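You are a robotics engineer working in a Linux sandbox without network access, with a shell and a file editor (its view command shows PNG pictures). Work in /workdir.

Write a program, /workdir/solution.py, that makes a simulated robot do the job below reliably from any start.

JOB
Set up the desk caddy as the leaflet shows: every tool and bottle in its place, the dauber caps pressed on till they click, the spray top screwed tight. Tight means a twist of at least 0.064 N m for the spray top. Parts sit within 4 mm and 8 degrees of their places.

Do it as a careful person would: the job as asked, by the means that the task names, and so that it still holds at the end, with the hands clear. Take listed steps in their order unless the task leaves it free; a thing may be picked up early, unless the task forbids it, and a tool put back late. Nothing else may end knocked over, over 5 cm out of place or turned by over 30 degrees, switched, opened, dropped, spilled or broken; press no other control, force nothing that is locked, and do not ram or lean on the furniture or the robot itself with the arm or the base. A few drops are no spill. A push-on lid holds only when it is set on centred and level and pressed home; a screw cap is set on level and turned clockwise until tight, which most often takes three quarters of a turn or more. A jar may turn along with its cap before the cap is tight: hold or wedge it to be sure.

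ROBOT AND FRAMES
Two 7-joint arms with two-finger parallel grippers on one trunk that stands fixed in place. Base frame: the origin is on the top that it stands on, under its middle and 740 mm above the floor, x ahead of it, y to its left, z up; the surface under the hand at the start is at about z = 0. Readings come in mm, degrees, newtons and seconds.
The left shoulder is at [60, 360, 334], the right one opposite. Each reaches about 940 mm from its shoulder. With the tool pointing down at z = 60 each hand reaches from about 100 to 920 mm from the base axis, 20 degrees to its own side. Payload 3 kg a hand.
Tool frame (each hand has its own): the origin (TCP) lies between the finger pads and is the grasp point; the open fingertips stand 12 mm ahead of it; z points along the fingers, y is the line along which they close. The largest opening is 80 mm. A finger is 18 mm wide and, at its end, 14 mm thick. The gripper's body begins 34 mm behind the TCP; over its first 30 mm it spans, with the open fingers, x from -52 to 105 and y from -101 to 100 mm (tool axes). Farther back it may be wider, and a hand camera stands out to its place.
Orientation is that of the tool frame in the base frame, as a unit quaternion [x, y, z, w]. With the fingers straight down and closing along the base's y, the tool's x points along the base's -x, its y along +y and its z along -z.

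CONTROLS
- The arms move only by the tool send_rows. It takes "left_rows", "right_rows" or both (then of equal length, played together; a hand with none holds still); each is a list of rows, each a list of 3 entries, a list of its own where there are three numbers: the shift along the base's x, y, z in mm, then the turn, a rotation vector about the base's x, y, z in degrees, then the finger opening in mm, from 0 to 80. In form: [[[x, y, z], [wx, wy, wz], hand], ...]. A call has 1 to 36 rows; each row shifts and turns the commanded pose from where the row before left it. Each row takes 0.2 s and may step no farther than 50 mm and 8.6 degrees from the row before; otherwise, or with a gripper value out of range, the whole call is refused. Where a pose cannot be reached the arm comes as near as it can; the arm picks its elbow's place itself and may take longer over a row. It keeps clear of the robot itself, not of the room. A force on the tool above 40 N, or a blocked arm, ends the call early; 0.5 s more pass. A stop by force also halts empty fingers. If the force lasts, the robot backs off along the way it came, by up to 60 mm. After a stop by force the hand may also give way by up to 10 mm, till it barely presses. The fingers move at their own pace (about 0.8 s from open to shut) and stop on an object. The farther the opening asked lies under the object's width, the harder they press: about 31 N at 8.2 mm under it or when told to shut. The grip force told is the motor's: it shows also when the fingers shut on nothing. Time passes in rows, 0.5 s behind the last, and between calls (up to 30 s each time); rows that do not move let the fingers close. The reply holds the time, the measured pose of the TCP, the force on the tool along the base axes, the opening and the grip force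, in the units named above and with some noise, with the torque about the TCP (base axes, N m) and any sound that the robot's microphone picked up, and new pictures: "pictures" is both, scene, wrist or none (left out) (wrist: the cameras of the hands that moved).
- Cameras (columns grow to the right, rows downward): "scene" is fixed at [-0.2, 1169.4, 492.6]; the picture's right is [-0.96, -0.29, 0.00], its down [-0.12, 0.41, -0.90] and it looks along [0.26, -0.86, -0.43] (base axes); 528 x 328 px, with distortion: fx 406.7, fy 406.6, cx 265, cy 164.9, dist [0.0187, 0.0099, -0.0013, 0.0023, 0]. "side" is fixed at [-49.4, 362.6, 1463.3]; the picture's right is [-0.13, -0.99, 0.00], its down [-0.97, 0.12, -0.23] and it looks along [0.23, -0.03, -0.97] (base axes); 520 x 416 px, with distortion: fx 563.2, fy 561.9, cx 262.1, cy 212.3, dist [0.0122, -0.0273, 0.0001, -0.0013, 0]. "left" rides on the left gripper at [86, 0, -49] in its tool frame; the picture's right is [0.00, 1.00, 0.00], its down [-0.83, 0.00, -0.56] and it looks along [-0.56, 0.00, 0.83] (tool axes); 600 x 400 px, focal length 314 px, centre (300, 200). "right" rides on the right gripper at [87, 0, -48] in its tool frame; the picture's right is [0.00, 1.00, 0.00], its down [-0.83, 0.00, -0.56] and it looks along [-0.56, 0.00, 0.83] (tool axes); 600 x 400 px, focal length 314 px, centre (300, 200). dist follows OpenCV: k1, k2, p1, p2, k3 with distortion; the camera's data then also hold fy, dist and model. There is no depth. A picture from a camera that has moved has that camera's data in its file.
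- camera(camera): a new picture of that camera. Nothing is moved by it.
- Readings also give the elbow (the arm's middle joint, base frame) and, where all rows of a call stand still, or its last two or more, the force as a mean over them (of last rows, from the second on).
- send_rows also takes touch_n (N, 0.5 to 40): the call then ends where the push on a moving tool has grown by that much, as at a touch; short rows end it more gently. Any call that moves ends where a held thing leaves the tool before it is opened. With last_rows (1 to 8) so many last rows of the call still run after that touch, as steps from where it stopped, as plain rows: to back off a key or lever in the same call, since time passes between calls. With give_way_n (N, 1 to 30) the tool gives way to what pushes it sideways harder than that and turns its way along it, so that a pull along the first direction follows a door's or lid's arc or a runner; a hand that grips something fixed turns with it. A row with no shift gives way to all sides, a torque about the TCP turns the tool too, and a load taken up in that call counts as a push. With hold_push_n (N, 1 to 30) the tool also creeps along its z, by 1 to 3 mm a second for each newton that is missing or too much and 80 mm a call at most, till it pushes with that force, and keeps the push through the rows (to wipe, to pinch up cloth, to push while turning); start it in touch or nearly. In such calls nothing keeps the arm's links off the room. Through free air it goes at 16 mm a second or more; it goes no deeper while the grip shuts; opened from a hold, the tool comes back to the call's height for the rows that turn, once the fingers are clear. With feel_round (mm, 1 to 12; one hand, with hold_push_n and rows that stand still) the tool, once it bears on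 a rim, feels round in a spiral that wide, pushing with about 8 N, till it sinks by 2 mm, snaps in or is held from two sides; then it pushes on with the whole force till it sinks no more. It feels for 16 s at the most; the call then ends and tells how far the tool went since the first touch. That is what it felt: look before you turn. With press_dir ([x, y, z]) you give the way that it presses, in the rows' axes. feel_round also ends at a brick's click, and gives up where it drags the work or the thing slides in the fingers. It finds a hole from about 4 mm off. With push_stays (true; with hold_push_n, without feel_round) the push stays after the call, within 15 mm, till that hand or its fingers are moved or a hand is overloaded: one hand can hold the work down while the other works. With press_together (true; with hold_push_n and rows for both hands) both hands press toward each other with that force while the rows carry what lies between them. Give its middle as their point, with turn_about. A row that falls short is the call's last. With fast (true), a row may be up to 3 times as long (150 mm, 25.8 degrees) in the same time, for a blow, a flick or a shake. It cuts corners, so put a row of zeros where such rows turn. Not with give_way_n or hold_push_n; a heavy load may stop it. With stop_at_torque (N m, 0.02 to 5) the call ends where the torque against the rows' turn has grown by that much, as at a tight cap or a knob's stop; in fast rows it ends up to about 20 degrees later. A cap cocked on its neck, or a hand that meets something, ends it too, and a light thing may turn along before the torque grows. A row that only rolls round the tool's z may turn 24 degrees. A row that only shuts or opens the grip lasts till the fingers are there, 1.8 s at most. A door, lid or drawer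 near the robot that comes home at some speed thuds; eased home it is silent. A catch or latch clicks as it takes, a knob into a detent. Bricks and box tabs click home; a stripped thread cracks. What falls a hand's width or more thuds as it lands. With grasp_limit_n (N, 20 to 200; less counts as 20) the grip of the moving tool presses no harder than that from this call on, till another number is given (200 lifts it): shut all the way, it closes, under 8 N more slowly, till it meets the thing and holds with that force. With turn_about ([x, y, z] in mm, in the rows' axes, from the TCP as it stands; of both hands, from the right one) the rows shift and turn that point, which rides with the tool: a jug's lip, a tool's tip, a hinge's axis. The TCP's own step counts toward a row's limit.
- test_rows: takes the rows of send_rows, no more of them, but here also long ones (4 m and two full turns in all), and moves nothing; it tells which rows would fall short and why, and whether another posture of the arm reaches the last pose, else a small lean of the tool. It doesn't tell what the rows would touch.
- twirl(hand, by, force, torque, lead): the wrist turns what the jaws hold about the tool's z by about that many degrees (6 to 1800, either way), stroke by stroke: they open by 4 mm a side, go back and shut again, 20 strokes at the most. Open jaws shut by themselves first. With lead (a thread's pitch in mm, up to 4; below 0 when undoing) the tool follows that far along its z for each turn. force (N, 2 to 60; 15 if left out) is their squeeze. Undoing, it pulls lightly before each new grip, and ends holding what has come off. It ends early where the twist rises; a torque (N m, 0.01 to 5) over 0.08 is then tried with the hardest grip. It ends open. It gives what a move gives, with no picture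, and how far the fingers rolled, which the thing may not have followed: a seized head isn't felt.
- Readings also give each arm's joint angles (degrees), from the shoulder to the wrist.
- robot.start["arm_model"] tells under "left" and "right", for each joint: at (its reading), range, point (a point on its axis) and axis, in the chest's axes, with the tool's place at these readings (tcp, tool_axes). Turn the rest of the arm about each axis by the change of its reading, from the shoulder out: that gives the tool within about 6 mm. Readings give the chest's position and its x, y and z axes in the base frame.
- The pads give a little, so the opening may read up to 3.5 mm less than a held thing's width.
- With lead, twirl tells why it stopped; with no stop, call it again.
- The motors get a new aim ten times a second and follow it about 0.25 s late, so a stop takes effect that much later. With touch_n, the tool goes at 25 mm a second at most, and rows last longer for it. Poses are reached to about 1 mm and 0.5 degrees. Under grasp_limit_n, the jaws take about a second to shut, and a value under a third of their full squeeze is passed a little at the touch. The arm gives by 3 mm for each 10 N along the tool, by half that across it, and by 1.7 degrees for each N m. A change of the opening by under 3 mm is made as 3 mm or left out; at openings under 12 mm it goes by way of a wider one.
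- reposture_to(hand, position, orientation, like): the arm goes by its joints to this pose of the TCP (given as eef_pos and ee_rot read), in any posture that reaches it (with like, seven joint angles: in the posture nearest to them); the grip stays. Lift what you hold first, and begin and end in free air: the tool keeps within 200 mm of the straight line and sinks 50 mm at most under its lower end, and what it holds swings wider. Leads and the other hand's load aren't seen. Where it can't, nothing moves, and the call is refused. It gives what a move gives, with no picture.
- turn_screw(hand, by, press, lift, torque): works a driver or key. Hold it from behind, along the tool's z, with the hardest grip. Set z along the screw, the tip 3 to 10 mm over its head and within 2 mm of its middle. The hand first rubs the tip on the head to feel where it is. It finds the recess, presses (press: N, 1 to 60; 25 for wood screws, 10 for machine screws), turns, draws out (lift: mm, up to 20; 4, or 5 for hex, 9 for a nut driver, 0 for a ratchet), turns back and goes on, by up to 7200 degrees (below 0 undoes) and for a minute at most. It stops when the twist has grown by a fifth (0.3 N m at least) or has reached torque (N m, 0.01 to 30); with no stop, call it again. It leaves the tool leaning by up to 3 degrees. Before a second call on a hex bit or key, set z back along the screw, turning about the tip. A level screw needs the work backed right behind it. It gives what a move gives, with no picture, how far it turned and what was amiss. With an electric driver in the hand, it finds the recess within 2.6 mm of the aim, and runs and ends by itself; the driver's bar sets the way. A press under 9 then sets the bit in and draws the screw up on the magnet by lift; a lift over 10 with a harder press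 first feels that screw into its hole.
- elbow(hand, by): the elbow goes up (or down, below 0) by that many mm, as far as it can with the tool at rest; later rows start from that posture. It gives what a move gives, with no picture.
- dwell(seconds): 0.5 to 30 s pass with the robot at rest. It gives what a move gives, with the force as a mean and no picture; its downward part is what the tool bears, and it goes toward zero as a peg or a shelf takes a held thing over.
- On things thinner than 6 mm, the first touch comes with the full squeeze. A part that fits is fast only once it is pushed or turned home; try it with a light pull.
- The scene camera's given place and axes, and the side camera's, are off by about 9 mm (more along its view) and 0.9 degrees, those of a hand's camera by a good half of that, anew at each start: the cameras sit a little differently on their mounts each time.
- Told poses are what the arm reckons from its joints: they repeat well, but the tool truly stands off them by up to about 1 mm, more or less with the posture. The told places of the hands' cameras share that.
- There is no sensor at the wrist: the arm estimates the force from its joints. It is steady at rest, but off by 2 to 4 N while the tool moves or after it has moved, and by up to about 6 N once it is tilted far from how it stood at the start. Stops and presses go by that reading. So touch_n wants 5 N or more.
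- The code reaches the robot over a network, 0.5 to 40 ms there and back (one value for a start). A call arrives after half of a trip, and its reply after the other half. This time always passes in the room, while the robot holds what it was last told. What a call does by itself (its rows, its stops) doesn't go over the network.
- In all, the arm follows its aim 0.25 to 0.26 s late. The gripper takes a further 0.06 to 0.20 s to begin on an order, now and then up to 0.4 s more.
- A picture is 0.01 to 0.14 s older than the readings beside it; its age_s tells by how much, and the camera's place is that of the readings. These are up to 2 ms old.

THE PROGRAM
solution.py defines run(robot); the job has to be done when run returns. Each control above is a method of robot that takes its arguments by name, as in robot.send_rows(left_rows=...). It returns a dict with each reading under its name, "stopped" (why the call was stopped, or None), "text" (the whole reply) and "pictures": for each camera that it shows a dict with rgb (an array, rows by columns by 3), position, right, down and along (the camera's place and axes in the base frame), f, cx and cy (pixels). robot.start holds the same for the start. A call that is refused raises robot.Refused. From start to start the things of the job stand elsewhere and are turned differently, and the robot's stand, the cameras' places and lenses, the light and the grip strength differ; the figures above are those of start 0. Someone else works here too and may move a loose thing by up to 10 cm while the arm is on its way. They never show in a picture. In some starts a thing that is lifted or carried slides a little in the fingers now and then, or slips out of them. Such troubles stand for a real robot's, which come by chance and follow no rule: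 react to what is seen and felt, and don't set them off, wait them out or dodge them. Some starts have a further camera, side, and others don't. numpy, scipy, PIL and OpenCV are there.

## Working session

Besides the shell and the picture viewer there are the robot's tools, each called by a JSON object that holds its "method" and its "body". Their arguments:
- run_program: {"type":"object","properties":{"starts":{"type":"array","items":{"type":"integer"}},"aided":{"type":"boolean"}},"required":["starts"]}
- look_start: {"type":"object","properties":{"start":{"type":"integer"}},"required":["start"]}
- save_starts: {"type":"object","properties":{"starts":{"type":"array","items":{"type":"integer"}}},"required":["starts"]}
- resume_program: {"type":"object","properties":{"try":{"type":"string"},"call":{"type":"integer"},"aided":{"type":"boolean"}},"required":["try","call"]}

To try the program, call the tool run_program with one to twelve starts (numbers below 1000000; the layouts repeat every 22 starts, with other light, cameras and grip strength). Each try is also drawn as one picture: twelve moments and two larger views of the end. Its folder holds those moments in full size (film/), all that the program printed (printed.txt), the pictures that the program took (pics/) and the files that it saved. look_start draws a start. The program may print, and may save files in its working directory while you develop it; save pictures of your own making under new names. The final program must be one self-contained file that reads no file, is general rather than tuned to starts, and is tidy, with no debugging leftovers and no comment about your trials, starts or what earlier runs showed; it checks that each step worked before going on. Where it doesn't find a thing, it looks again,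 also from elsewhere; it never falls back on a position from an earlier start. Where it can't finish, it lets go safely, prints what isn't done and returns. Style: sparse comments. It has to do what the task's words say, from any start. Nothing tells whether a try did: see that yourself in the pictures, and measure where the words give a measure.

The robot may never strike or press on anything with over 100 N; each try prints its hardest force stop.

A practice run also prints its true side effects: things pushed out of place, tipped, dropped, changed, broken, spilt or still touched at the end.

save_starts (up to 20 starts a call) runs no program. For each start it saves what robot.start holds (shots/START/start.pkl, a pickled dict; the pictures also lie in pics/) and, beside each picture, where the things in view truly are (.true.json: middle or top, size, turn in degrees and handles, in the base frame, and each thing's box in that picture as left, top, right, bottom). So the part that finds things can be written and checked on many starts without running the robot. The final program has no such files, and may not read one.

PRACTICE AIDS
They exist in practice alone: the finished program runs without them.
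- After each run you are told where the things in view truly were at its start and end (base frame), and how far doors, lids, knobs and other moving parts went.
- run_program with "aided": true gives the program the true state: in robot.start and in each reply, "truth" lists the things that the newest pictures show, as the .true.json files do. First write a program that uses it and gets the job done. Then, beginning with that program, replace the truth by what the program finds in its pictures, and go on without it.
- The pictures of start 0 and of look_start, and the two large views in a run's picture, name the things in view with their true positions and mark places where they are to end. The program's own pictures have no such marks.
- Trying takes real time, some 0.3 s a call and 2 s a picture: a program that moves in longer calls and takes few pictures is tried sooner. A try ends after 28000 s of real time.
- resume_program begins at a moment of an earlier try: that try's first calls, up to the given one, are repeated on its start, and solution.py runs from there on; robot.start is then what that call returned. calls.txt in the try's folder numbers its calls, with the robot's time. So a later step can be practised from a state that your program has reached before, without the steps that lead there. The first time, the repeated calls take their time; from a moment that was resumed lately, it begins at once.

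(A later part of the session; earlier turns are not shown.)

```bash
cd /workdir && cat src/75_lookout.py
```

```text
# ---------------------------------------------------------------- looking

CERTAIN, SURE, LIKELY = 0.45, 0.38, 0.15
SURVEY = [(440, y) for y in (665, 475, 285, 95)] + [(200, y) for y in (95, 285, 475, 665)]


def around(point, by):
    return np.maximum(point[:2] - by, DESK[0]), np.minimum(point[:2] + by, DESK[1])


class Lookout:
    def __init__(self, pilot):
        self.pilot, self.planner = pilot, pilot.planner
        self.world, self.arms = self.planner.world, self.planner.arms

    def survey(self, height=420):
        """Pictures of the whole desk from above, by one arm after the other."""
        views = []
        for arm in self.arms:
            for x, y in SURVEY:
                for yaw in (0, -35, 35, -70):
                    R = tool_axes(yaw * arm.side, 34)
                    tool = Pose((x, y * arm.side, height) - R @ EYE.p, R)
                    q, ok = (v[0] for v in arm.chain.postures(tool.p[None], R[None]))
                    ok &= arm.chain.slack(q) > 4
                    if ok.any() and arm.swing(tool, q[ok.argmax()]):
                        views.append(arm.look())
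                        break
            arm.swing(arm.berth.tool, arm.berth.posture)
        return views

    def look_at(self, point, distances=(240, 320, 400), taken=(), arms=None, beside=None):
        """A new view of a point, by the free hand that has it easiest."""
        options = []
        for arm in arms or self.planner.free_arms():
            stations = self.planner.viewpoints(arm, point, distances, taken, beside)
            if stations:
                options.append((stations[0].cost + 2 * arm.parked, arm, stations))
        if not options:
            raise Setback("there is nowhere to look from")
        _, arm, stations = min(options, key=lambda option: option[0])
        self.pilot.travel(arm, stations, opening=80, alone=beside is None)
        return arm.look()

    def calibrate(self, views, *slacks):
        caddy, cameras = self.world["caddy"], [arm.camera for arm in self.arms]
        for slack in slacks:
            caddy.pose, _ = fit(caddy.shape, caddy.pose, views, (10, 10, 0, 0, 0, 5), slack=slack, cameras=cameras)
            for camera in cameras:
                place_by_fingers([view for view in views if view.camera is camera][:8])

    def take_stock(self):
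        """Finds the caddy, learns on it how the cameras sit, and finds all the rest."""
        world, caddy = self.world, self.world["caddy"]
        for arm in self.arms:
            arm.glide(arm.pose.at_height(380))
        for arm in self.arms:
            arm.swing(arm.berth.tool, arm.berth.posture)
        for height in (420, 500):
            views = self.survey(height)
            caddy.pose, sure = world.find(caddy, views)
            if sure > 0.2:
                break
        else:
            raise Setback("the caddy is nowhere to be seen")
        self.calibrate(views, 10, 6, 3, 2)
        world.map_clutter(views)
        self.find_leaflet(views)
        for arm in self.arms[::-1]:
            close = []
            for _ in range(2):
                with suppress(Setback):
                    close.append(self.look_at(caddy.pose(UP * 30), (240, 300, 380, 460), close, [arm]))
            views += close
            self.calibrate(views, 3, 1.5)
        self.find_all(views)

    def find_leaflet(self, views):
        leaflet, y = self.world["leaflet"], self.world["caddy"].pose.p[1]
        pose, sure = self.world.find(leaflet, views, ((400, y - 300), (800, y + 300)))
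        if sure > 0.2:
            leaflet.pose, self.world.wall = pose, pose(leaflet.shape.corners)[:, 0].max()

    def find_all(self, views):
        world = self.world
        for name in (*STANDS, "cup", *WELLS, *CAPS, "spray top"):
            thing = world[name]
            if thing.pose is None:
                pose, sure = world.find(thing, views, shape=LOADED.get(name))
                thing.pose = pose if sure > SURE else None
                for rider, place in STANDS.get(name, {}).items() if thing.pose else ():
                    pose, sure = world.settle(world[rider], thing.pose @ place, views, world.relief(clutter=False), 2)
                    if sure > LIKELY:
                        world[rider].pose, world[rider].host = pose, thing
        world.map_clutter(views)

    def sight(self, thing, views, enough=CERTAIN):
        """Tells whether the views show the thing about where it should be, and notes exactly where."""
        pose, sure = self.world.settle(thing, thing.pose, views, self.world.relief(thing, clutter=False))
        if sure > enough:
            self.world.move(thing, pose)
            thing.doubted = False
            if thing.kind == "cup" and thing.seated and abs(twist(pose.R @ self.world.seat(thing).R.T)) > 6:
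                thing.host = None
        return sure > enough

    def audit(self, view):
        """Notes what the view should show and doesn't."""
        world = self.world
        for thing in world.things.values():
            loose = thing.host is None and thing.pose is not None and all(arm.held is not thing for arm in self.arms)
            if loose and thing.name != "leaflet" and norm(thing.centre - view.pose.p) < 450:
                like, seen = world.likeness(thing, thing.pose, [view], world.relief(thing, clutter=False))
                thing.doubted |= bool(seen > 0.2 and like < LIKELY)

    def spot(self, thing, views, area):
        """Looks for a thing in the views: where it was, on its stand, or standing or lying anywhere in the area."""
        world = self.world
        if thing.pose is not None:
            if self.sight(thing, views):
                return True
            stand = thing.host if thing.host and thing.host.name in STANDS else None
            if stand and self.spot(stand, views, area) and self.sight(thing, views, LIKELY):
                return True
        best, sure = None, SURE
        for floor, tilt in product((0, 30, 14, FLOOR) if thing.name in SEATS else (0,), thing.shape.rests):
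            pose, surer = world.find(thing, views, area, [thing.shape.resting(tilt, floor)])
            if surer > sure:
                best, sure = pose, surer + 0.03
        if thing.pose is not None and self.sight(thing, views, LIKELY if best is None else sure - 0.1):
            return True
        if best is not None:
            world.place(thing, best)
        return best is not None

    def seek(self, thing):
        """Looks for a thing from several sides where it was last, then all over the desk."""
        views, near = [], thing.last_place if thing.pose is None else thing.centre
        for reach in (150, 200, 300) if near is not None else ():
            with suppress(Setback):
                views.append(self.look_at(near * (1, 1, 0), (180 + reach, 260 + reach), views))
            if len(views) > 1 and self.spot(thing, views, around(near, reach + thing.shape.reach)):
                return
        for arm in self.arms:
            self.pilot.park(arm)
        if not self.spot(thing, self.survey(), DESK):
            self.world.lose(thing, near)
            raise Impasse(f"the {thing.name} is nowhere to be seen")

    def check_hold(self, arm, views):
        """Measures how the thing sits in the fingers; it may have slid there."""
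        thing, (hold, level), own = arm.held, arm.taken, views[0].camera is arm.camera
        frame, relief = arm.pose @ level, self.world.relief(thing, *self.world.riders(thing), clutter=False)
        if own and thing.kind in TOOLS:
            return

        def fitted(pose, sigma):
            pose, support = fit(thing.shape, pose, views, sigma, frame, relief.hides, 2.0 if own else 3.0)
            return pose, support * self.world.likeness(thing, pose, views, relief)[0]

        sideways = 0.2 if own else 1.5
        pose, sure = fitted(arm.pose @ hold, (1.5, 0.2, 0.4, 0.3, 0.5, 0.3) if own else (2, 1.5, 2, 0.7, 1.5, 0.7))
        slid, _ = polish(thing.shape, pose, views, (10, 0.5, 10, 0.5, 8, 0.5), frame, rounds=7, count=200)
        slid, surer = fitted(slid, (3, sideways, 3, 0.3, 3, 0.3))
        far = norm(slid(thing.shape.corners) - pose(thing.shape.corners)).max() > 4
        if far and surer > sure + (0.12 if own else 0.04):
            pose, sure, arm.taken = slid, surer, (arm.pose.inv() @ slid, level)
        if sure < 0.1 and arm.width < 2:
            raise Dropped(arm)
        arm.hold, thing.pose = arm.pose.inv() @ pose, pose

    def caddy_in(self, views, held):
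        """The caddy's pose as these views have it, with their cameras' errors."""
        caddy = self.world["caddy"]
        hidden = self.world.relief(held, caddy, clutter=False).hides
        views = [view.without(held.pose(held.shape.points[::5])) for view in views]
        return fit(caddy.shape, caddy.pose, views, (2, 2, 1, 0.3, 0.3, 1), hidden=hidden, slack=2.0)[0]

    def witness(self, arm, goal):
        """Views by the other hand of what this one holds over its seat, brought in line with each other."""
        low, _ = arm.chain.solve(arm.posture[None], goal.p[None], goal.R[None], 8)
        views, other = [], self.planner.other(arm)
        for _ in range(3 * (not other.held)):
            with suppress(Setback):
                if len(views) < 2:
                    view = self.look_at(arm.held.pose.p, (220, 280, 340, 420, 500), views, [other], np.r_[[arm.posture], low])
                    views.append(view.without(*arm.screens(), edge=3))
        for view in views[1:]:
            view.told = self.caddy_in(views[:1], arm.held) @ self.caddy_in([view], arm.held).inv() @ view.told
        return views

    def sight_seat(self, thing, views):
        """Where the held thing belongs, as these views show it, or None if they don't."""
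        world, caddy = self.world, self.world["caddy"]
        host, views = world[SEATS[thing.name].host], [view.without(thing.pose(thing.shape.points[::5])) for view in views]
        if not self.sight(caddy, views, LIKELY):
            return None
        pose = self.caddy_in(views, thing)
        if host is not caddy:
            relief, sigma = world.relief(thing, host, clutter=False), (1, 1, 0.1, 0.05, 0.05, 3 * host.shape.order)
            pose = fit(host.shape, pose @ caddy.pose.inv() @ host.pose, views, sigma, hidden=relief.hides, slack=2)[0]
            like, seen = world.likeness(host, pose, views, relief)
            if seen > 0.05 and like < LIKELY:
                return None
        seat = pose @ SEATS[thing.name].place
        return flat_pose(*seat.p, twist(seat.R))

    def inspect(self):
        """Looks the caddy over, and doubts what doesn't show in its seat."""
        world, views = self.world, []
        for _ in range(3):
            with suppress(Setback):
                views.append(self.look_at(world["caddy"].pose(UP * 40), (280, 340, 400), views))
        for thing in world.things.values():
            if thing.seated:
                like, seen = world.likeness(thing, thing.pose, views, world.relief(thing, clutter=False))
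                thing.doubted = bool(seen > 0.1 and like < 2 * LIKELY)
```

```bash
cd /workdir && cat src/80_job.py
```

```text
# ---------------------------------------------------------------- the job

PITCH, TIGHT = 3.0, 0.09


class Job:
    def __init__(self, robot):
        readings = dict(robot.start)
        self.arms = [Arm(name, robot, readings) for name in HANDS]
        self.world = World([arm.chain.shoulder for arm in self.arms])
        self.planner = Planner(self.world, self.arms)
        self.pilot = Pilot(self.planner)
        self.lookout = Lookout(self.pilot)
        self.things = [self.world[name] for name in SEATS]

    def holder(self, thing):
        return next((arm for arm in self.arms if arm.held is thing), None)

    def done(self, thing):
        return thing.seated and not thing.doubted and (thing.fast or thing.kind not in ("cap", "spray top"))

    def take(self, thing, pick):
        arm, grip, planned = pick.arm, pick.grip, levelled(thing, thing.pose)
        hover = hover_over(thing, planned, grip)
        station = self.pilot.travel(arm, pick.stations, hover, grip.opening)
        hold, view = station.tool.inv() @ planned, arm.look()
        found = self.lookout.spot(thing, [view], around(thing.centre, 120))
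        goal = levelled(thing, thing.pose) @ hold.inv()
        self.lookout.audit(view)
        thing.doubted = not found or norm(goal.p - station.tool.p) > 12
        if thing.doubted or norm(goal.p - station.tool.p) > 6 or norm(rotvec(goal.R @ station.tool.R.T)) > 8:
            raise Setback("it isn't where it was")
        if arm.feel((goal.raised(hover - 2), 5), (goal, 5)) and arm.pose.p[2] > goal.p[2] + 2:
            self.planner.barred.append((arm, station.tool))
            raise Setback("the hand met something")
        off = arm.pose.inv()(goal.p) * (1, 0, 1)
        arm.grasp(thing, hold.shifted(off), grip.width)
        self.lookout.check_hold(arm, [arm.glide(arm.pose.raised(hover), mm=10, look=True)])

    def shove(self, thing, arm, stations, shift):
        """Pushes a thing along the desk with the shut fingertips."""
        station = self.pilot.travel(arm, stations, 40, 0)
        arm.set_fingers(0)
        if not arm.feel((station.tool, 5)):
            arm.feel((station.tool.shifted(shift), 4), force=10)
        near, back = thing.centre + (arm.pose.p - station.tool.p) * (1, 1, 0), arm.pose.shifted(-6 * unit(shift))
        self.world.lose(thing, near)
        arm.glide(back, back.raised(40), mm=10)

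    def hand_over(self, giver, taken, stations):
        thing, taker, opening = giver.held, self.planner.other(giver), taken.opening + 12
        self.pilot.travel(giver, stations[:1])
        self.pilot.travel(taker, stations[1:], opening=opening, alone=False)
        giver.glide(backed(stations[0].tool, -MEETING_GAP))

        def seen_from(tool):
            return taker.glide(tool, look=True).without(*giver.screens(), edge=3)

        try:
            views = [seen_from(stations[1].tool @ Pose((0, aside, 0))) for aside in (-35, 35)]
            self.lookout.check_hold(giver, views)
            goal = thing.pose @ taken.pose
            if not hands_fit(giver.grip(), taken) or not taker.can_glide(stations[1].tool, backed(goal, 45), goal):
                raise Setback("the hands can't meet")
            taker.glide(stations[1].tool)
            views.append(seen_from(backed(goal, 45)))
            goal = fit(thing.shape, thing.pose, views, (1, 1, 1, 0.5, 0.5, 0.5), slack=1.5)[0] @ taken.pose
            if taker.feel((goal, 5)):
                raise Setback("the hand met something")
            taker.grasp(thing, taken.pose.inv().shifted(taker.pose.inv()(goal.p) * (1, 0, 1)), taken.width)
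        except Setback:
            self.planner.barred.append((taker, stations[1].tool))
            taker.set_fingers(opening)
            taker.glide(stations[1].tool)
            raise
        giver.let_go(giver.grip().opening + 10)
        giver.glide(stations[0].tool)
        taker.glide(backed(taker.pose, 50))

    def release(self, arm):
        """Lets go of what has been set down, and gives the view from above it."""
        thing, grip = arm.held, arm.grip()
        arm.ease()
        arm.let_go(grip.opening)
        return arm.glide(arm.pose.raised(hover_over(thing, thing.pose, grip)), mm=15, look=True)

    def put_down(self, arm, stations, pose):
        thing = arm.held
        self.pilot.travel(arm, stations, 40)
        self.lookout.check_hold(arm, [arm.look()])
        low = thing.pose(thing.shape.corners)[:, 2].min()
        arm.feel((arm.pose.raised(5 - low), 4), (arm.pose.raised(-low - 5), 1.5), force=6)
        view = self.release(arm)
        near = thing.centre
        self.world.lose(thing, near)
        self.lookout.spot(thing, [view], around(near, 40))

    def aim(self, arm, station):
        """The tool's pose with the held thing in its seat, by a fresh look at both, and whether its own camera looked."""
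        thing, seat = arm.held, None
        own = thing.kind not in TOOLS and arm.sees(self.world.seat(thing)(UP * SEATS[thing.name].depth))
        for own in (True, False) if own and not thing.balks else (False, True):
            views = [arm.look()] if own else self.lookout.witness(arm, station.tool)
            if views:
                self.lookout.check_hold(arm, views)
                seat = self.lookout.sight_seat(thing, views)
            if seat:
                break
        else:
            host = self.world[SEATS[thing.name].host]
            host.doubted = self.world["caddy"].doubted = True
            raise Setback(f"the {host.name} doesn't look as it should")
        if thing.shape.order:
            R = min(seat.R @ spins_of(thing), key=lambda R: norm(rotvec(R @ thing.pose.R.T)))
        else:
            R = aligned(thing.pose.R[:, 2], UP) @ thing.pose.R
        return Pose(seat.p, R) @ arm.hold.inv(), own

    def insert(self, arm, stations):
        thing = arm.held
        host, depth = self.world[SEATS[thing.name].host], SEATS[thing.name].depth
        station = self.pilot.travel(arm, stations, depth + HOVER)
        for _ in range(3):
            goal, own = self.aim(arm, station)
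            if norm(goal.p - station.tool.p) > 10 or norm(rotvec(goal.R @ station.tool.R.T)) > 6:
                raise Setback("it has shifted in the fingers")
            above = goal.raised(depth + 12)
            if not own or (norm((above.p - arm.pose.p)[:2]) < 3 and norm(rotvec(goal.R @ arm.pose.R.T)) < 1.5):
                break
            arm.glide(above, mm=10)
        arm.feel((goal.raised(depth + 9), 4), (goal.raised(depth + 3), 2), (goal.raised(depth - 5), 2),
                 *[(goal.raised(4), 5)] * (depth > 14), (goal.raised(-5), 2))
        if arm.pose.p[2] - goal.p[2] > 3 and (thing.kind not in CUP_HOLES or thing.balks):
            arm.push(arm.still(10), 10, feel_round=4)
            arm.feel((arm.pose.at_height(goal.p[2] - 5), 3))
        if abs(arm.pose.p[2] - goal.p[2]) > 3:
            thing.balks += 1
            arm.ease()
            arm.glide(arm.pose.at_height(goal.p[2] + depth + HOVER), mm=10)
            raise Setback("it won't go in")
        thing.fast = self.screw(arm) if thing.kind == "spray top" else "snap" in arm.heard
        view = self.release(arm)
        thing.pose, thing.host = self.world.seat(thing), host
        thing.doubted = thing.kind == "cup" or not (thing.kind in TOOLS or self.lookout.sight(thing, [view], LIKELY))

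    def press(self, cap):
        """Pushes a cap home with the shut fingertips."""
        top = cap.pose(UP * cap.shape.height)
        options = [(stations[0].cost + 3 * arm.parked, arm, stations) for arm in self.arms
                   if (stations := self.planner.press_points(arm, top))]
        if not options:
            raise Setback("no hand gets at it")
        _, arm, stations = min(options, key=lambda option: option[0])
        station = self.pilot.travel(arm, stations, 10, 0)
        arm.set_fingers(0)
        arm.heard = ""
        arm.feel((station.tool.raised(-9), 2))
        for _ in range(2):
            if "snap" not in arm.heard:
                arm.push(arm.still(12), 30)
        cap.fast = "snap" in arm.heard
        arm.ease()
        arm.glide(station.tool.raised(10), mm=10)
        if not cap.fast:
            raise Setback("it didn't click")

    def screw(self, arm):
        """Turns the top on its neck, pushing so that the bottle stands fast; tells whether it ended tight."""
        start, opening = arm.pose, arm.width + 7
        relief = self.world.relief(arm.held, self.world["spritz bottle"])

        def rolled(angle, sunk=0.0):
            return Pose(start.p - sunk * UP, rz(angle) @ start.R)

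        def free(sense):
            for angle in range(15, 135, 15):
                tool = rolled(sense * angle, 6)
                if np.isinf(self.planner.room(tool.p[None], tool.R[None], 16, relief)[0]) or not arm.can_glide(rolled(sense * angle)):
                    return angle - 15
            return 120

        fore = free(-1)
        back = min(free(1), 120 - fore) if fore < 120 else 0
        angle, total, push, loose = 0, 0, 18, []
        while total < 2200 and fore + back > 0:
            arm.push(arm.still(5), push)
            before, torques = arm.pose.p[2], []
            for _ in range((angle + fore) // 15):
                arm.push([[[0, 0, 0], [0, 0, -7.5], 0]] * 2, push)
                torques.append(float(arm.reading("wrist_torque")[2]))
            total += angle + fore
            sinking = before - arm.pose.p[2] > 0.4 * PITCH * (angle + fore) / 360
            if total < 400:
                loose += torques
            elif not sinking and np.mean(torques) - np.mean(loose) > TIGHT:
                return True
            elif not sinking:
                push = min(push + 4, 28)
            arm.ease()
            thing = arm.held
            arm.let_go(opening)
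            angle = back
            arm.glide(rolled(angle, min(7, PITCH * total / 360)))
            arm.grasp(thing, arm.hold, opening - 7)
        return False

    def carry_on(self, arm, errand):
        """One step onward with what the hand holds."""
        grip = arm.grip()
        stations = errand.seatings(arm, grip)
        direct = stations[0].cost if stations else np.inf
        for cost, taken in islice(errand.passes(arm, grip), 12) if direct > PASS_COST + 3 else ():
            meeting = self.planner.meeting(arm, grip, taken, MEETING_GAP) if cost + 2 < direct else None
            if meeting:
                return self.hand_over(arm, taken, meeting)
        rest = errand.rest(arm, grip) if errand.resting_cost(grip) + 3 < direct else None
        if rest:
            return self.put_down(arm, *rest)
        if not stations:
            raise Setback("there is nowhere to put it")
        return self.insert(arm, stations)

    def blocker(self, thing):
        """A loose thing that is in the way of taking this one."""
        loose = [other for other in self.things if other is not thing and other.pose is not None and other.host is None
                 and norm(other.centre - thing.centre) < 180]
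        loose.sort(key=lambda other: norm(other.centre - thing.centre))
        for count in range(1, 4):
            for others in combinations(loose, count):
                if Errand(self.planner, thing, relief=self.world.relief(thing, *others)).within_reach():
                    return others[0]
        return None

    def step(self, thing, to_seat):
        """Does the next thing that this one needs."""
        needed = (self.world["caddy"], self.world[SEATS[thing.name].host], thing)
        for other in self.world.things.values():
            if other.doubted or (other.pose is None and other in needed):
                return self.lookout.seek(other)
        if thing.seated and thing.kind == "cap":
            return self.press(thing)
        errand = Errand(self.planner, thing, self.world.seat(thing) if to_seat else None)
        arm = self.holder(thing)
        if arm:
            return self.carry_on(arm, errand)
        pick = errand.pick()
        if pick.arm:
            return self.take(thing, pick)
        blocker = self.blocker(thing)
        if blocker:
            return self.set_aside(blocker)
        shove = errand.shove()
        if not shove:
            raise Impasse("no hand gets at it")
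        return self.shove(thing, *shove)

    def persist(self, thing, to_seat, finished):
        setbacks = 0
        for _ in range(24):
            if finished():
                return
            try:
                self.step(thing, to_seat)
            except Setback as setback:
                print(f"{thing.name}: {setback}")
                self.recover(setback)
                setbacks += 1
                if setbacks > 7 or isinstance(setback, Impasse):
                    break
        for arm in self.arms:
            if arm.held:
                self.abandon(arm)

    def set_aside(self, thing):
        place = thing.centre
        self.persist(thing, False, lambda: thing.pose is not None and not self.holder(thing) and norm(thing.centre - place) > 40)

    def recover(self, setback):
        if isinstance(setback, Dropped):
            arm, thing = setback.arm, setback.arm.held
            self.world.lose(thing, arm.pose.p)
            arm.let_go(arm.opening + 20)
            arm.call("dwell", seconds=5)
        for arm in self.arms:
            if not arm.held and not arm.parked and arm.pose.p[2] < 120:
                with suppress(Setback):
                    if arm.opening == 0 and arm.width > 1:
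                        arm.set_fingers(arm.width + 10)
                    arm.glide(arm.pose.raised(20), mm=10)

    def abandon(self, arm):
        """Sets down what can't be brought to its seat."""
        for _ in range(3):
            try:
                rest = arm.held and Errand(self.planner, arm.held).rest(arm, arm.grip())
                if rest:
                    self.put_down(arm, *rest)
            except Setback as setback:
                self.recover(setback)
        if arm.held:
            thing = arm.held
            with suppress(Setback):
                arm.feel((arm.pose.at_height(10), 5))
                self.release(arm)
            arm.held = None
            self.world.lose(thing, arm.pose.p)

    def clear_ways(self, first):
        """Moves aside what would be out of reach once the things before it, from this one on, stand in the caddy."""
        start = self.things.index(first)
        for k, thing in list(enumerate(self.things))[start + 1:]:
            if thing.pose is not None and not thing.seated:
                then = self.world.relief(thing, as_seated=self.things[start:k])
                if not Errand(self.planner, thing, relief=then).within_reach() and (
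                        Errand(self.planner, thing).within_reach() or (start and self.blocker(thing))):
                    self.set_aside(thing)

    def work(self):
        self.lookout.take_stock()
        for _ in range(3):
            for thing in self.things:
                host = self.world[SEATS[thing.name].host]
                if not self.done(thing) and (host.seated or host.name == "caddy"):
                    if thing in self.things[:2]:
                        self.clear_ways(thing)
                    self.planner.barred.clear()
                    self.persist(thing, True, lambda: self.done(thing))
            self.lookout.inspect()
            if all(map(self.done, self.things)):
                break

    def withdraw(self):
        for arm in self.arms:
            with suppress(Setback):
                self.pilot.park(arm)


def run(robot):
    job = Job(robot)
    try:
        job.work()
    except Setback as setback:
        print(f"Stopped: {setback}")
    job.withdraw()
    left = [thing.name for thing in job.things if not job.done(thing)]
    print("Not done: " + ", ".join(left) if left else "The caddy is set up.")
```

```bash
cd /workdir && cat dev/hooks.py dev/rec.py dev/build.py dev/ed.py dev/sb.py dev/tr.py; ls dev; ls runs | tail -20
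```

```text
_wrap(Job,'take',lambda s,t,p:f'{t.name} {p.arm.name} {_gd(p.grip.pose)} c{p.cost:.1f} at {_pd(t.pose)}')
_wrap(Job,'insert',lambda s,a,st:f'{a.held.name} {a.name} {_gd(a.hold.inv())} c{st[0].cost:.1f}')
_wrap(Job,'hand_over',lambda s,a,g,st:f'{a.held.name} {a.name} {_gd(a.hold.inv())} -> {_gd(g.pose)}')
_wrap(Job,'put_down',lambda s,a,st,p:f'{a.held.name} {a.name} {_pd(p)}')
_wrap(Job,'shove',lambda s,t,a,st,sh:f'{t.name} {a.name} {sh.round()}')
_wrap(Job,'abandon',lambda s,a:a.held.name)
_wrap(Job,'press',lambda s,c:c.name)
_wrap(Job,'set_aside',lambda s,c:c.name)
_wrap(Job,'screw',lambda s,a:'',lambda s,r,a:r)
_wrap(Job,'aim',None,lambda s,r,a,st:f'{(r[0].p-a.pose.p).round(1)} {rotvec(r[0].R@a.pose.R.T).round(1)} {r[1]}')
_wrap(Lookout,'seek',lambda s,t,*a:t.name,lambda s,r,t,*a:_pd(t.pose))
_wrap(Lookout,'inspect',lambda s:'')
_wrap(Lookout,'calibrate',None,lambda s,r,*a:str([np.r_[x.camera.error.p,rotvec(x.camera.error.R)].round(1).tolist() for x in s.arms])+_pd(s.world['caddy'].pose))
_wrap(World,'find',None,lambda s,r,t,*a,**k:f'{t.name} {_pd(r[0])} {r[1]:.2f}')
_sight=Lookout.sight
def _sight2(s,t,v,*a):
    p0=t.pose;pose,sure=s.world.settle(t,t.pose,v,s.world.relief(t,clutter=False))
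    _say('  sight',t.name,(pose(t.shape.centre)-p0(t.shape.centre)).round(1),'%.1f'%twist(pose.R@p0.R.T),'%.2f'%sure);return _sight(s,t,v,*a)
Lookout.sight=_sight2
_ch=Lookout.check_hold
def _ch2(s,a,v,*x,**k):
    h0,t0=a.taken[0],a.taken;r=_ch(s,a,v,*x,**k);t=a.held;rel=s.world.relief(t,clutter=False)
    _say('  hold',(a.taken[1].R.T@(a.hold.p-h0.p)).round(1),rotvec(a.hold.R@h0.R.T).round(1),'like %.2f'%s.world.likeness(t,t.pose,v,rel)[0],'own' if v[0].camera is a.camera else 'wit%d'%len(v),'w',a.width,'SLID'*(a.taken is not t0));return r
Lookout.check_hold=_ch2
_wrap(Arm,'feel',None,lambda s,r,*l,**k:f'{r} left {(s.pose.p-l[-1][0].p).round(1)} F{s.reading("contact_force").round()}')
_wrap(Arm,'push',None,lambda s,r,*l,**k:f'{s.pose.p.round(1)} Fz{s.reading("contact_force")[2]:.0f} Tz{s.reading("wrist_torque")[2]} {(r["stopped"] or "")[:150]}')
_wrap(Pilot,'travel',None,lambda s,r,a,*l,**k:f'{a.name} {a.pose.p.round()} c{r.cost:.1f} q{a.posture.round().astype(int).tolist()}')
_wrap(Lookout,'audit',None,lambda s,r,v:[t.name for t in s.world.things.values() if t.doubted])
import pickle as _pickle, traceback as _tb, time as _time, builtins as _b
CAP_T,CAP_N=1900,10
_T=[];LOG=[];_ST={}
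def _say(*a):
    _T.append('%d t%.0f '%(_ST.get('n',0),_ST.get('t',0))+' '.join(str(x) for x in a))
    with open('trace.txt','a') as f: f.write(_T[-1]+'\n')
def print(*a): _say('!!',*a);_b.print(_ST.get('n',0),*a) if len([t for t in _T if ' !! ' in t])<1 or 'one' in str(a[0])[:8] or 'caddy is' in str(a[0]) else None
def _world():
    j=_ST.get('job')
    if not j: return None
    tp=lambda q:None if q is None else (q.p.copy(),q.R.copy())
    return {'things':{n:(tp(t.pose),t.host and t.host.name,t.fast) for n,t in j.world.things.items()},'wall':j.world.wall,
      'arms':{a.name:(tp(a.camera.error),a.camera.tables,a.held and a.held.name,tp(a.hold),a.taken and [tp(x) for x in a.taken],a.opening) for a in j.arms}}
class _Rec:
    def __init__(s,robot):
        s.r=robot; s.start=dict(robot.start); s.Refused=robot.Refused; LOG.append(s.strip(robot.start))
    def strip(s,r):
        r=dict(r); r['pictures']={c:{**p,'rgb':cv2.imencode('.png',p['rgb'],[cv2.IMWRITE_PNG_COMPRESSION,1])[1]} for c,p in (r.get('pictures') or {}).items()}; return r
    def __getattr__(s,n):
        f=getattr(s.r,n)
        def g(**k):
            w=_world();_ST['n']=len(LOG)
            if _ST.get('t',0)>CAP_T or sum(' !! ' in t for t in _T)>CAP_N: raise RuntimeError('dev cap')
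            try: r=f(**k)
            except s.Refused as e:
                LOG.append({'call':(n,k),'refused':str(e),'world':w});_say('refused',n,str(e)[:80]); raise
            LOG.append({**s.strip(r),'call':(n,k),'world':w});_ST['t']=r.get('clock',_ST.get('t',0))
            odd={a:b for a,b in r.items() if any(x in a for x in ('leant','hardest','heard','out of reach','felt','feel')) and 'every row' not in a}
            if odd: _say('  odd',str(odd)[:200])
            if n=='test_rows' and 'fall short' in r['text']: _say('  test',r['text'][r['text'].find('fall short'):][12:90])
            return r
        return g
def _wrap(cls,name,before=None,after=None):
    f=getattr(cls,name)
    def g(s,*a,**k):
        if before: _say(name,before(s,*a,**k))
        r=f(s,*a,**k)
        if after and (txt:=str(after(s,r,*a,**k)))!='[]': _say('  '+name,txt)
        return r
    setattr(cls,name,g)
def _gd(g):
    a=-g.R[:,2];return 's%.0f b%.0f y%.0f'%(g.p[2],np.degrees(np.arccos(np.clip(a[2],-1,1)))*(-1 if g.R[2,0]<0 else 1),heading(g.R[:,1])-90)
def _pd(q): return None if q is None else '%s y%.1f t%.0f'%(q.p.round(1),twist(q.R),q.tilt())
HOOKS
_run=run
def run(robot):
    np.set_printoptions(suppress=True,precision=2,linewidth=170)
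    robot=_Rec(robot)
    init=Job.__init__
    def keep(s,r): init(s,r);_ST['job']=s
    Job.__init__=keep
    try: _run(robot)
    except Exception as e: _say(_tb.format_exc());_b.print('CRASH',repr(e)[:80])
    finally:
        j=_ST.get('job');LOG[0]['clutter']=j and j.world.clutter[::5,::5];LOG[0]['bulk']=j and j.world.bulk[::5,::5];_pickle.dump(LOG,open('log.pkl','wb'))
"""build.py final | dev [extra files...]"""
import sys,glob
mode=sys.argv[1];extra=sys.argv[2:]
parts=[open(p).read() for p in sorted(glob.glob('/workdir/src/*.py'))+extra]
if mode!='final': parts.append(open('/workdir/dev/rec.py').read().replace('HOOKS',open('/workdir/dev/hooks.py').read()))
open('/workdir/solution.py','w').write('\n\n'.join(p.strip('\n')+'\n' for p in parts))
def sub(p,*pairs):
    p='/workdir/'+p;s=open(p).read()
    for a,b in pairs:
        assert s.count(a)==1,(p,a,s.count(a));s=s.replace(a,b)
    open(p,'w').write(s)
def between(p,a,b,new):
    p='/workdir/'+p;s=open(p).read();i=s.index(a);k=s.index(b,i) if b else len(s);open(p,'w').write(s[:i]+new+s[k:])
"""sb.py prefix : setbacks of each try, each with the step before it"""
import sys,glob,re
for run in sorted(glob.glob('/workdir/runs/'+sys.argv[1]+'*')):
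    out=[];step='';n=0;last=None
    for l in open(run+'/trace.txt'):
        m=re.match(r'(\d+) t(\d+) (.*)',l)
        if not m:
            if 'Error' in l and 'dev cap' not in l: out.append(l.strip()[:100])
            continue
        t=re.sub(r'\s+',' ',m[3]);last=m
        if m[3].startswith('!!'):
            key=t[3:70]
            if out and out[-1].endswith(key) or (out and out[-1].rstrip('+').endswith(key)): out[-1]+='+'
            else: out.append(f'{m[1]} {key}')
        elif 'odd' in t and 'snap' not in t: out.append(f'{m[1]} {t[:90]}')
        elif re.match('shove|set_aside|abandon',m[3]): out.append(f'{m[1]} {t[:40]}')
    print(run[-3:],f'L{int(run.split("start")[1])%22} t{last[2]}:',' | '.join(out))
"""tr.py run [lo hi] : compact trace (steps only without a range)"""
import sys,glob,re
run=sorted(glob.glob('/workdir/runs/'+sys.argv[1]+'*'))[-1];lo,hi=map(int,sys.argv[2:4]) if len(sys.argv)>3 else (0,10**6)
seen={};n=0
for l in open(run+'/trace.txt'):
    m=re.match(r'(\d+) t\d+ (.*)',l)
    if not m:
        if "Error" in l and "dev cap" not in l: print(l.rstrip()[:150])
        continue
    i,t=int(m[1]),m[2]
    if not lo<=i<=hi or (len(sys.argv)<4 and t.startswith('  ') and 'odd' not in t): continue
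    k=(i,t);seen[k]=seen.get(k,0)+1
    if seen[k]==1:
        print(i,re.sub(r'\s+',' ',t)[:170]);n+=1
        if n>=70: print('...');break
acc_a.pkl
base0.py
build.py
cal0.py
cal2.pkl
calls.py
ed.py
ev.py
exp1.py
exp10.py
exp11.py
exp2.py
exp3.py
exp4.py
exp5.py
exp6.py
exp7.py
exp8.py
exp9.py
exp_meas.py
exp_survey.py
fake.py
fitcol.py
fitcol2.py
fitcol3.py
geo.py
hl.py
hooks.py
kin0.py
lg.py
mkfound.py
mosaic.py
ortho.py
pickerr.py
pv.py
rec.py
sb.py
scr.py
slides.py
st.py
survey_acc.pkl
sv.py
t_cal.py
t_cup.py
t_fing.py
t_near.py
t_one.py
t_plan.py
t_rack.py
t_ref.py
t_ref2.py
t_rel.py
t_search.py
t_seeds.py
t_shape.py
t_shove.py
t_stock.py
t_stuck.py
t_why.py
t_world.py
tab.py
top.py
tr.py
tune.py
tune_caddy.py
v.py
027_start46
028_start56
029_start49
029_start59
029_start64
030_start49
030_start59
030_start64
031_start220
031_start221
031_start222
031_start223
031_start224
031_start225
031_start226
031_start227
031_start228
031_start229
031_start230
031_start231
```

```bash
cd /workdir && python dev/sb.py 031; cat dev/st.py dev/sv.py dev/t_cup.py | head -90
```

```text
220 L0 t344: 82 divider: it has shifted in the fingers | 89 divider: it won't go in+ | 149 divider: it has shifted in the fingers | 164 divider: the left hand finds no way there+++ | 209 abandon divider | 227 black dauber: the left hand finds no way there++
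221 L1 t957: 59 set_aside third cap | 99 third cap: the right hand finds no way there | 99 set_aside dome brush | 157 third cap: the right hand finds no way there | 157 shove third cap right [-21. -77. 0.] | 193 third cap: the right hand finds no way there | 193 third cap: no hand gets at it+ | 491 spray top: the right hand fell short | 495 spray top: it isn't where it was | 549 spray top: the left hand shut to 0 mm, not 22+++
222 L2 t1345: 447 glue pen: it won't go in+++++++ | 604 abandon glue pen | 690 mop brush: it won't go in++
223 L3 t787: 146 first cap: it has shifted in the fingers | 153 first cap: it won't go in++ | 226 second cap: it won't go in+ | 293 spritz bottle: it has shifted in the fingers | 300 spritz bottle: it won't go in | 312 spritz bottle: it has shifted in the fingers | 337 spritz bottle: it won't go in | 375 mister: it won't go in
224 L4 t703: 81 divider: it has shifted in the fingers | 89 set_aside third cap | 89 set_aside mister | 124 set_aside spray top | 124 set_aside dome brush | 238 teal dauber: the right hand finds no way there+ | 285 teal dauber: the right hand fell short+ | 289 teal dauber: stopped in row 18 (right hand): the force on the tool  | 296 teal dauber: it won't go in++ | 332 abandon teal dauber | 356 pink dauber: it won't go in+
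225 L5 t635: 86 divider: it won't go in | 97 divider: it has shifted in the fingers | 117 set_aside spray top | 186 first cap: it has shifted in the fingers | 229 third cap: it won't go in | 241 third cap: it has shifted in the fingers++ | 277 third cap: it won't go in | 280 third cap: it has shifted in the fingers++ | 301 abandon third cap
226 L6 t1227: 83 divider: it has shifted in the fingers | 91 divider: it won't go in | 103 divider: it has shifted in the fingers | 202 second cap: it has shifted in the fingers | 339 spray top: it has shifted in the fingers | 538 glue pen: it won't go in+++++
227 L7 t1185: 239 scrubber: it won't go in | 414 dome brush: it isn't where it was | 441 cup: it isn't where it was+++++++ | 616 glue pen: it won't go in
228 L8 t283: 69 divider: it has shifted in the fingers | 71 divider: the left hand fell short | 73 divider: stopped in row 13 (left hand): the force on the tool passe | 80 divider: it won't go in+ | 118 divider: it has shifted in the fingers+ | 151 divider: the right hand finds no way there | 151 abandon divider | 154 set_aside spray top | 154 set_aside cup | 169 cup: the right hand finds no way there++
229 L9 t1414: 298 spray top: it won't go in+++++ | 541 cup: no hand gets at it++ | 773 Not done: cup, glue pen, detail brush, mop brush
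230 L10 t1264: 123 first cap: the right hand finds no way there | 465 glue pen: it won't go in+++++++ | 607 abandon glue pen | 644 mop brush: the left hand finds no way there | 644 mop brush: no hand gets at it
231 L11 t1374: 121 first cap: it has shifted in the fingers | 180 second cap: the left hand finds no way there | 234 third cap: the left hand finds no way there+ | 330 scrubber: it won't go in | 713 glue pen: the glue pen is nowhere to be seen | 747 detail brush: the detail brush is nowhere to be seen | 781 mop brush: no hand gets at it | 815 creaser: no hand gets at it | 857 ruler: the hand met something | 863 ruler: the right hand shut to 0 mm, not 22
from v import *
class _R:
    class Refused(Exception): pass
    def test_rows(s,**k): return {'text':''}
_LC={}
def rundir(n): return sorted(glob.glob('/workdir/runs/'+n+'*'))[-1]
def logof(n):
    if n not in _LC: _LC[n]=pickle.load(open(rundir(n)+'/log.pkl','rb'))
    return _LC[n]
def state(n,i,after=False):
    """job with readings after call i and the world as before it (or before the next call)"""
    L=logof(n);r=_R();r.start=L[0];j=Job(r);rd=j.arms[0].readings
    for x in L[:i+1]: rd.update({k:v for k,v in x.items() if k!='pictures'})
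    w=L[min(i+after,len(L)-1)]['world'];W=j.world;W.wall=w['wall'];P=lambda a:a and Pose(*a)
    for name,(p,h,f) in w['things'].items(): W[name].pose,W[name].host,W[name].fast=P(p),h and W[h],f
    W.clutter=np.kron(L[0]['clutter'],np.ones((5,5),np.float32));W.bulk=np.kron(L[0]['bulk'],np.ones((5,5)))>0
    for a in j.arms:
        e,t,h,hold,tk,a.opening=w['arms'][a.name];a.camera.error,a.camera.tables=P(e),(list(t) if isinstance(t,list) else [np.array(L[40]['world']['arms'][a.name][1])]*6)
        a.held,a.hold,a.taken=h and W[h],P(hold),tk and tuple(map(P,tk))
        if a.held: a.held.pose=a.pose@a.hold
    j.arm=j.view=None
    for a in j.arms:
        p=(L[i].get('pictures') or {}).get(a.name)
        if p: j.arm,j.view=a,a.view({'pictures':{a.name:{**p,'rgb':cv2.imdecode(p['rgb'],1)}}})
    j.rec=L[i];return j
def picidx(n): return [i for i,r in enumerate(logof(n)) if i and set(r.get('pictures') or ())&set(HANDS)]
"""sv.py cols scale[/box] run:i[-j][:names] ...  draws the model's outlines (after the call's processing)"""
import sys; sys.path.insert(0,'/workdir/dev')
from st import *
ims=[];lab=[];sc,_,box=sys.argv[2].partition('/');sc=float(sc)
for a in sys.argv[3:]:
    n,i,*rest=a.split(':');lo,_,hi=i.partition('-')
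    for i in [i for i in picidx(n) if int(lo)<=i<=int(hi or lo)]:
        j=state(n,i,True);W=j.world;v=j.view;held=[x.held for x in j.arms];mid=None
        im=cv2.resize(v.rgb[...,::-1],None,fx=sc,fy=sc,interpolation=cv2.INTER_CUBIC)
        for t in W.things.values():
            if t.pose is None or t.name=='leaflet' or (rest and not any(t.name.startswith(x) for x in rest[0].split(','))): continue
            if rest and t.name.startswith(rest[0].split(',')[0]): mid=(v.project(t.centre)[0]+.5)*sc
            P=outline(t.shape,t.pose,v,W.relief(*held,t,clutter=False).hides if t not in held else None)[0]
            for u in ((v.project(P)[0]+.5)*sc).astype(int):
                if u.min()>=0: im[u[1]:u[1]+1+(sc>2.4),u[0]:u[0]+1+(sc>2.4)]=(0,0,255) if t in held else (0,255,255)
        if box:
            mid=np.clip(mid if mid is not None else (0,0),0,im.shape[1::-1]);im=cv2.getRectSubPix(im,(int(box),)*2,(int(mid[0])+.5,int(mid[1])+.5))[::-1,::-1]
        ims.append(np.ascontiguousarray(im));lab.append(f'{n[-3:]}:{i}{j.arm.name[0]}')
mosaic(ims,'/workdir/view/a.png',int(sys.argv[1]),1,lab)
import sys; sys.path.insert(0,'/workdir/dev')
from st import *
out=[]
for run in SURV:
    L,V,cams,p=calibrated(run);T=truth_poses(L[0]);V=[v for v in V if v.pose.p[2]>370]
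    W=World([np.array([60,360,334.]),np.array([60,-360,334.])]);W['caddy'].pose=p
    q,sure=W.find(W['cup'],V);out.append('%.0f/%.1f/%.2f'%(wrap(twist(q.R)-twist(T['cup'].R)),norm(q.p-T['cup'].p),sure))
print(out)
for n,i in(('030_start64',457),('030_start49',269)):
    i=[k for k in picidx(n) if k>=i-2][0];j=state(n,i);q,sure=j.world.settle(j.world['cup'],j.world['cup'].pose,[j.view],j.world.relief(j.world['cup'],clutter=False));print(i,twist(q.R),sure)
```

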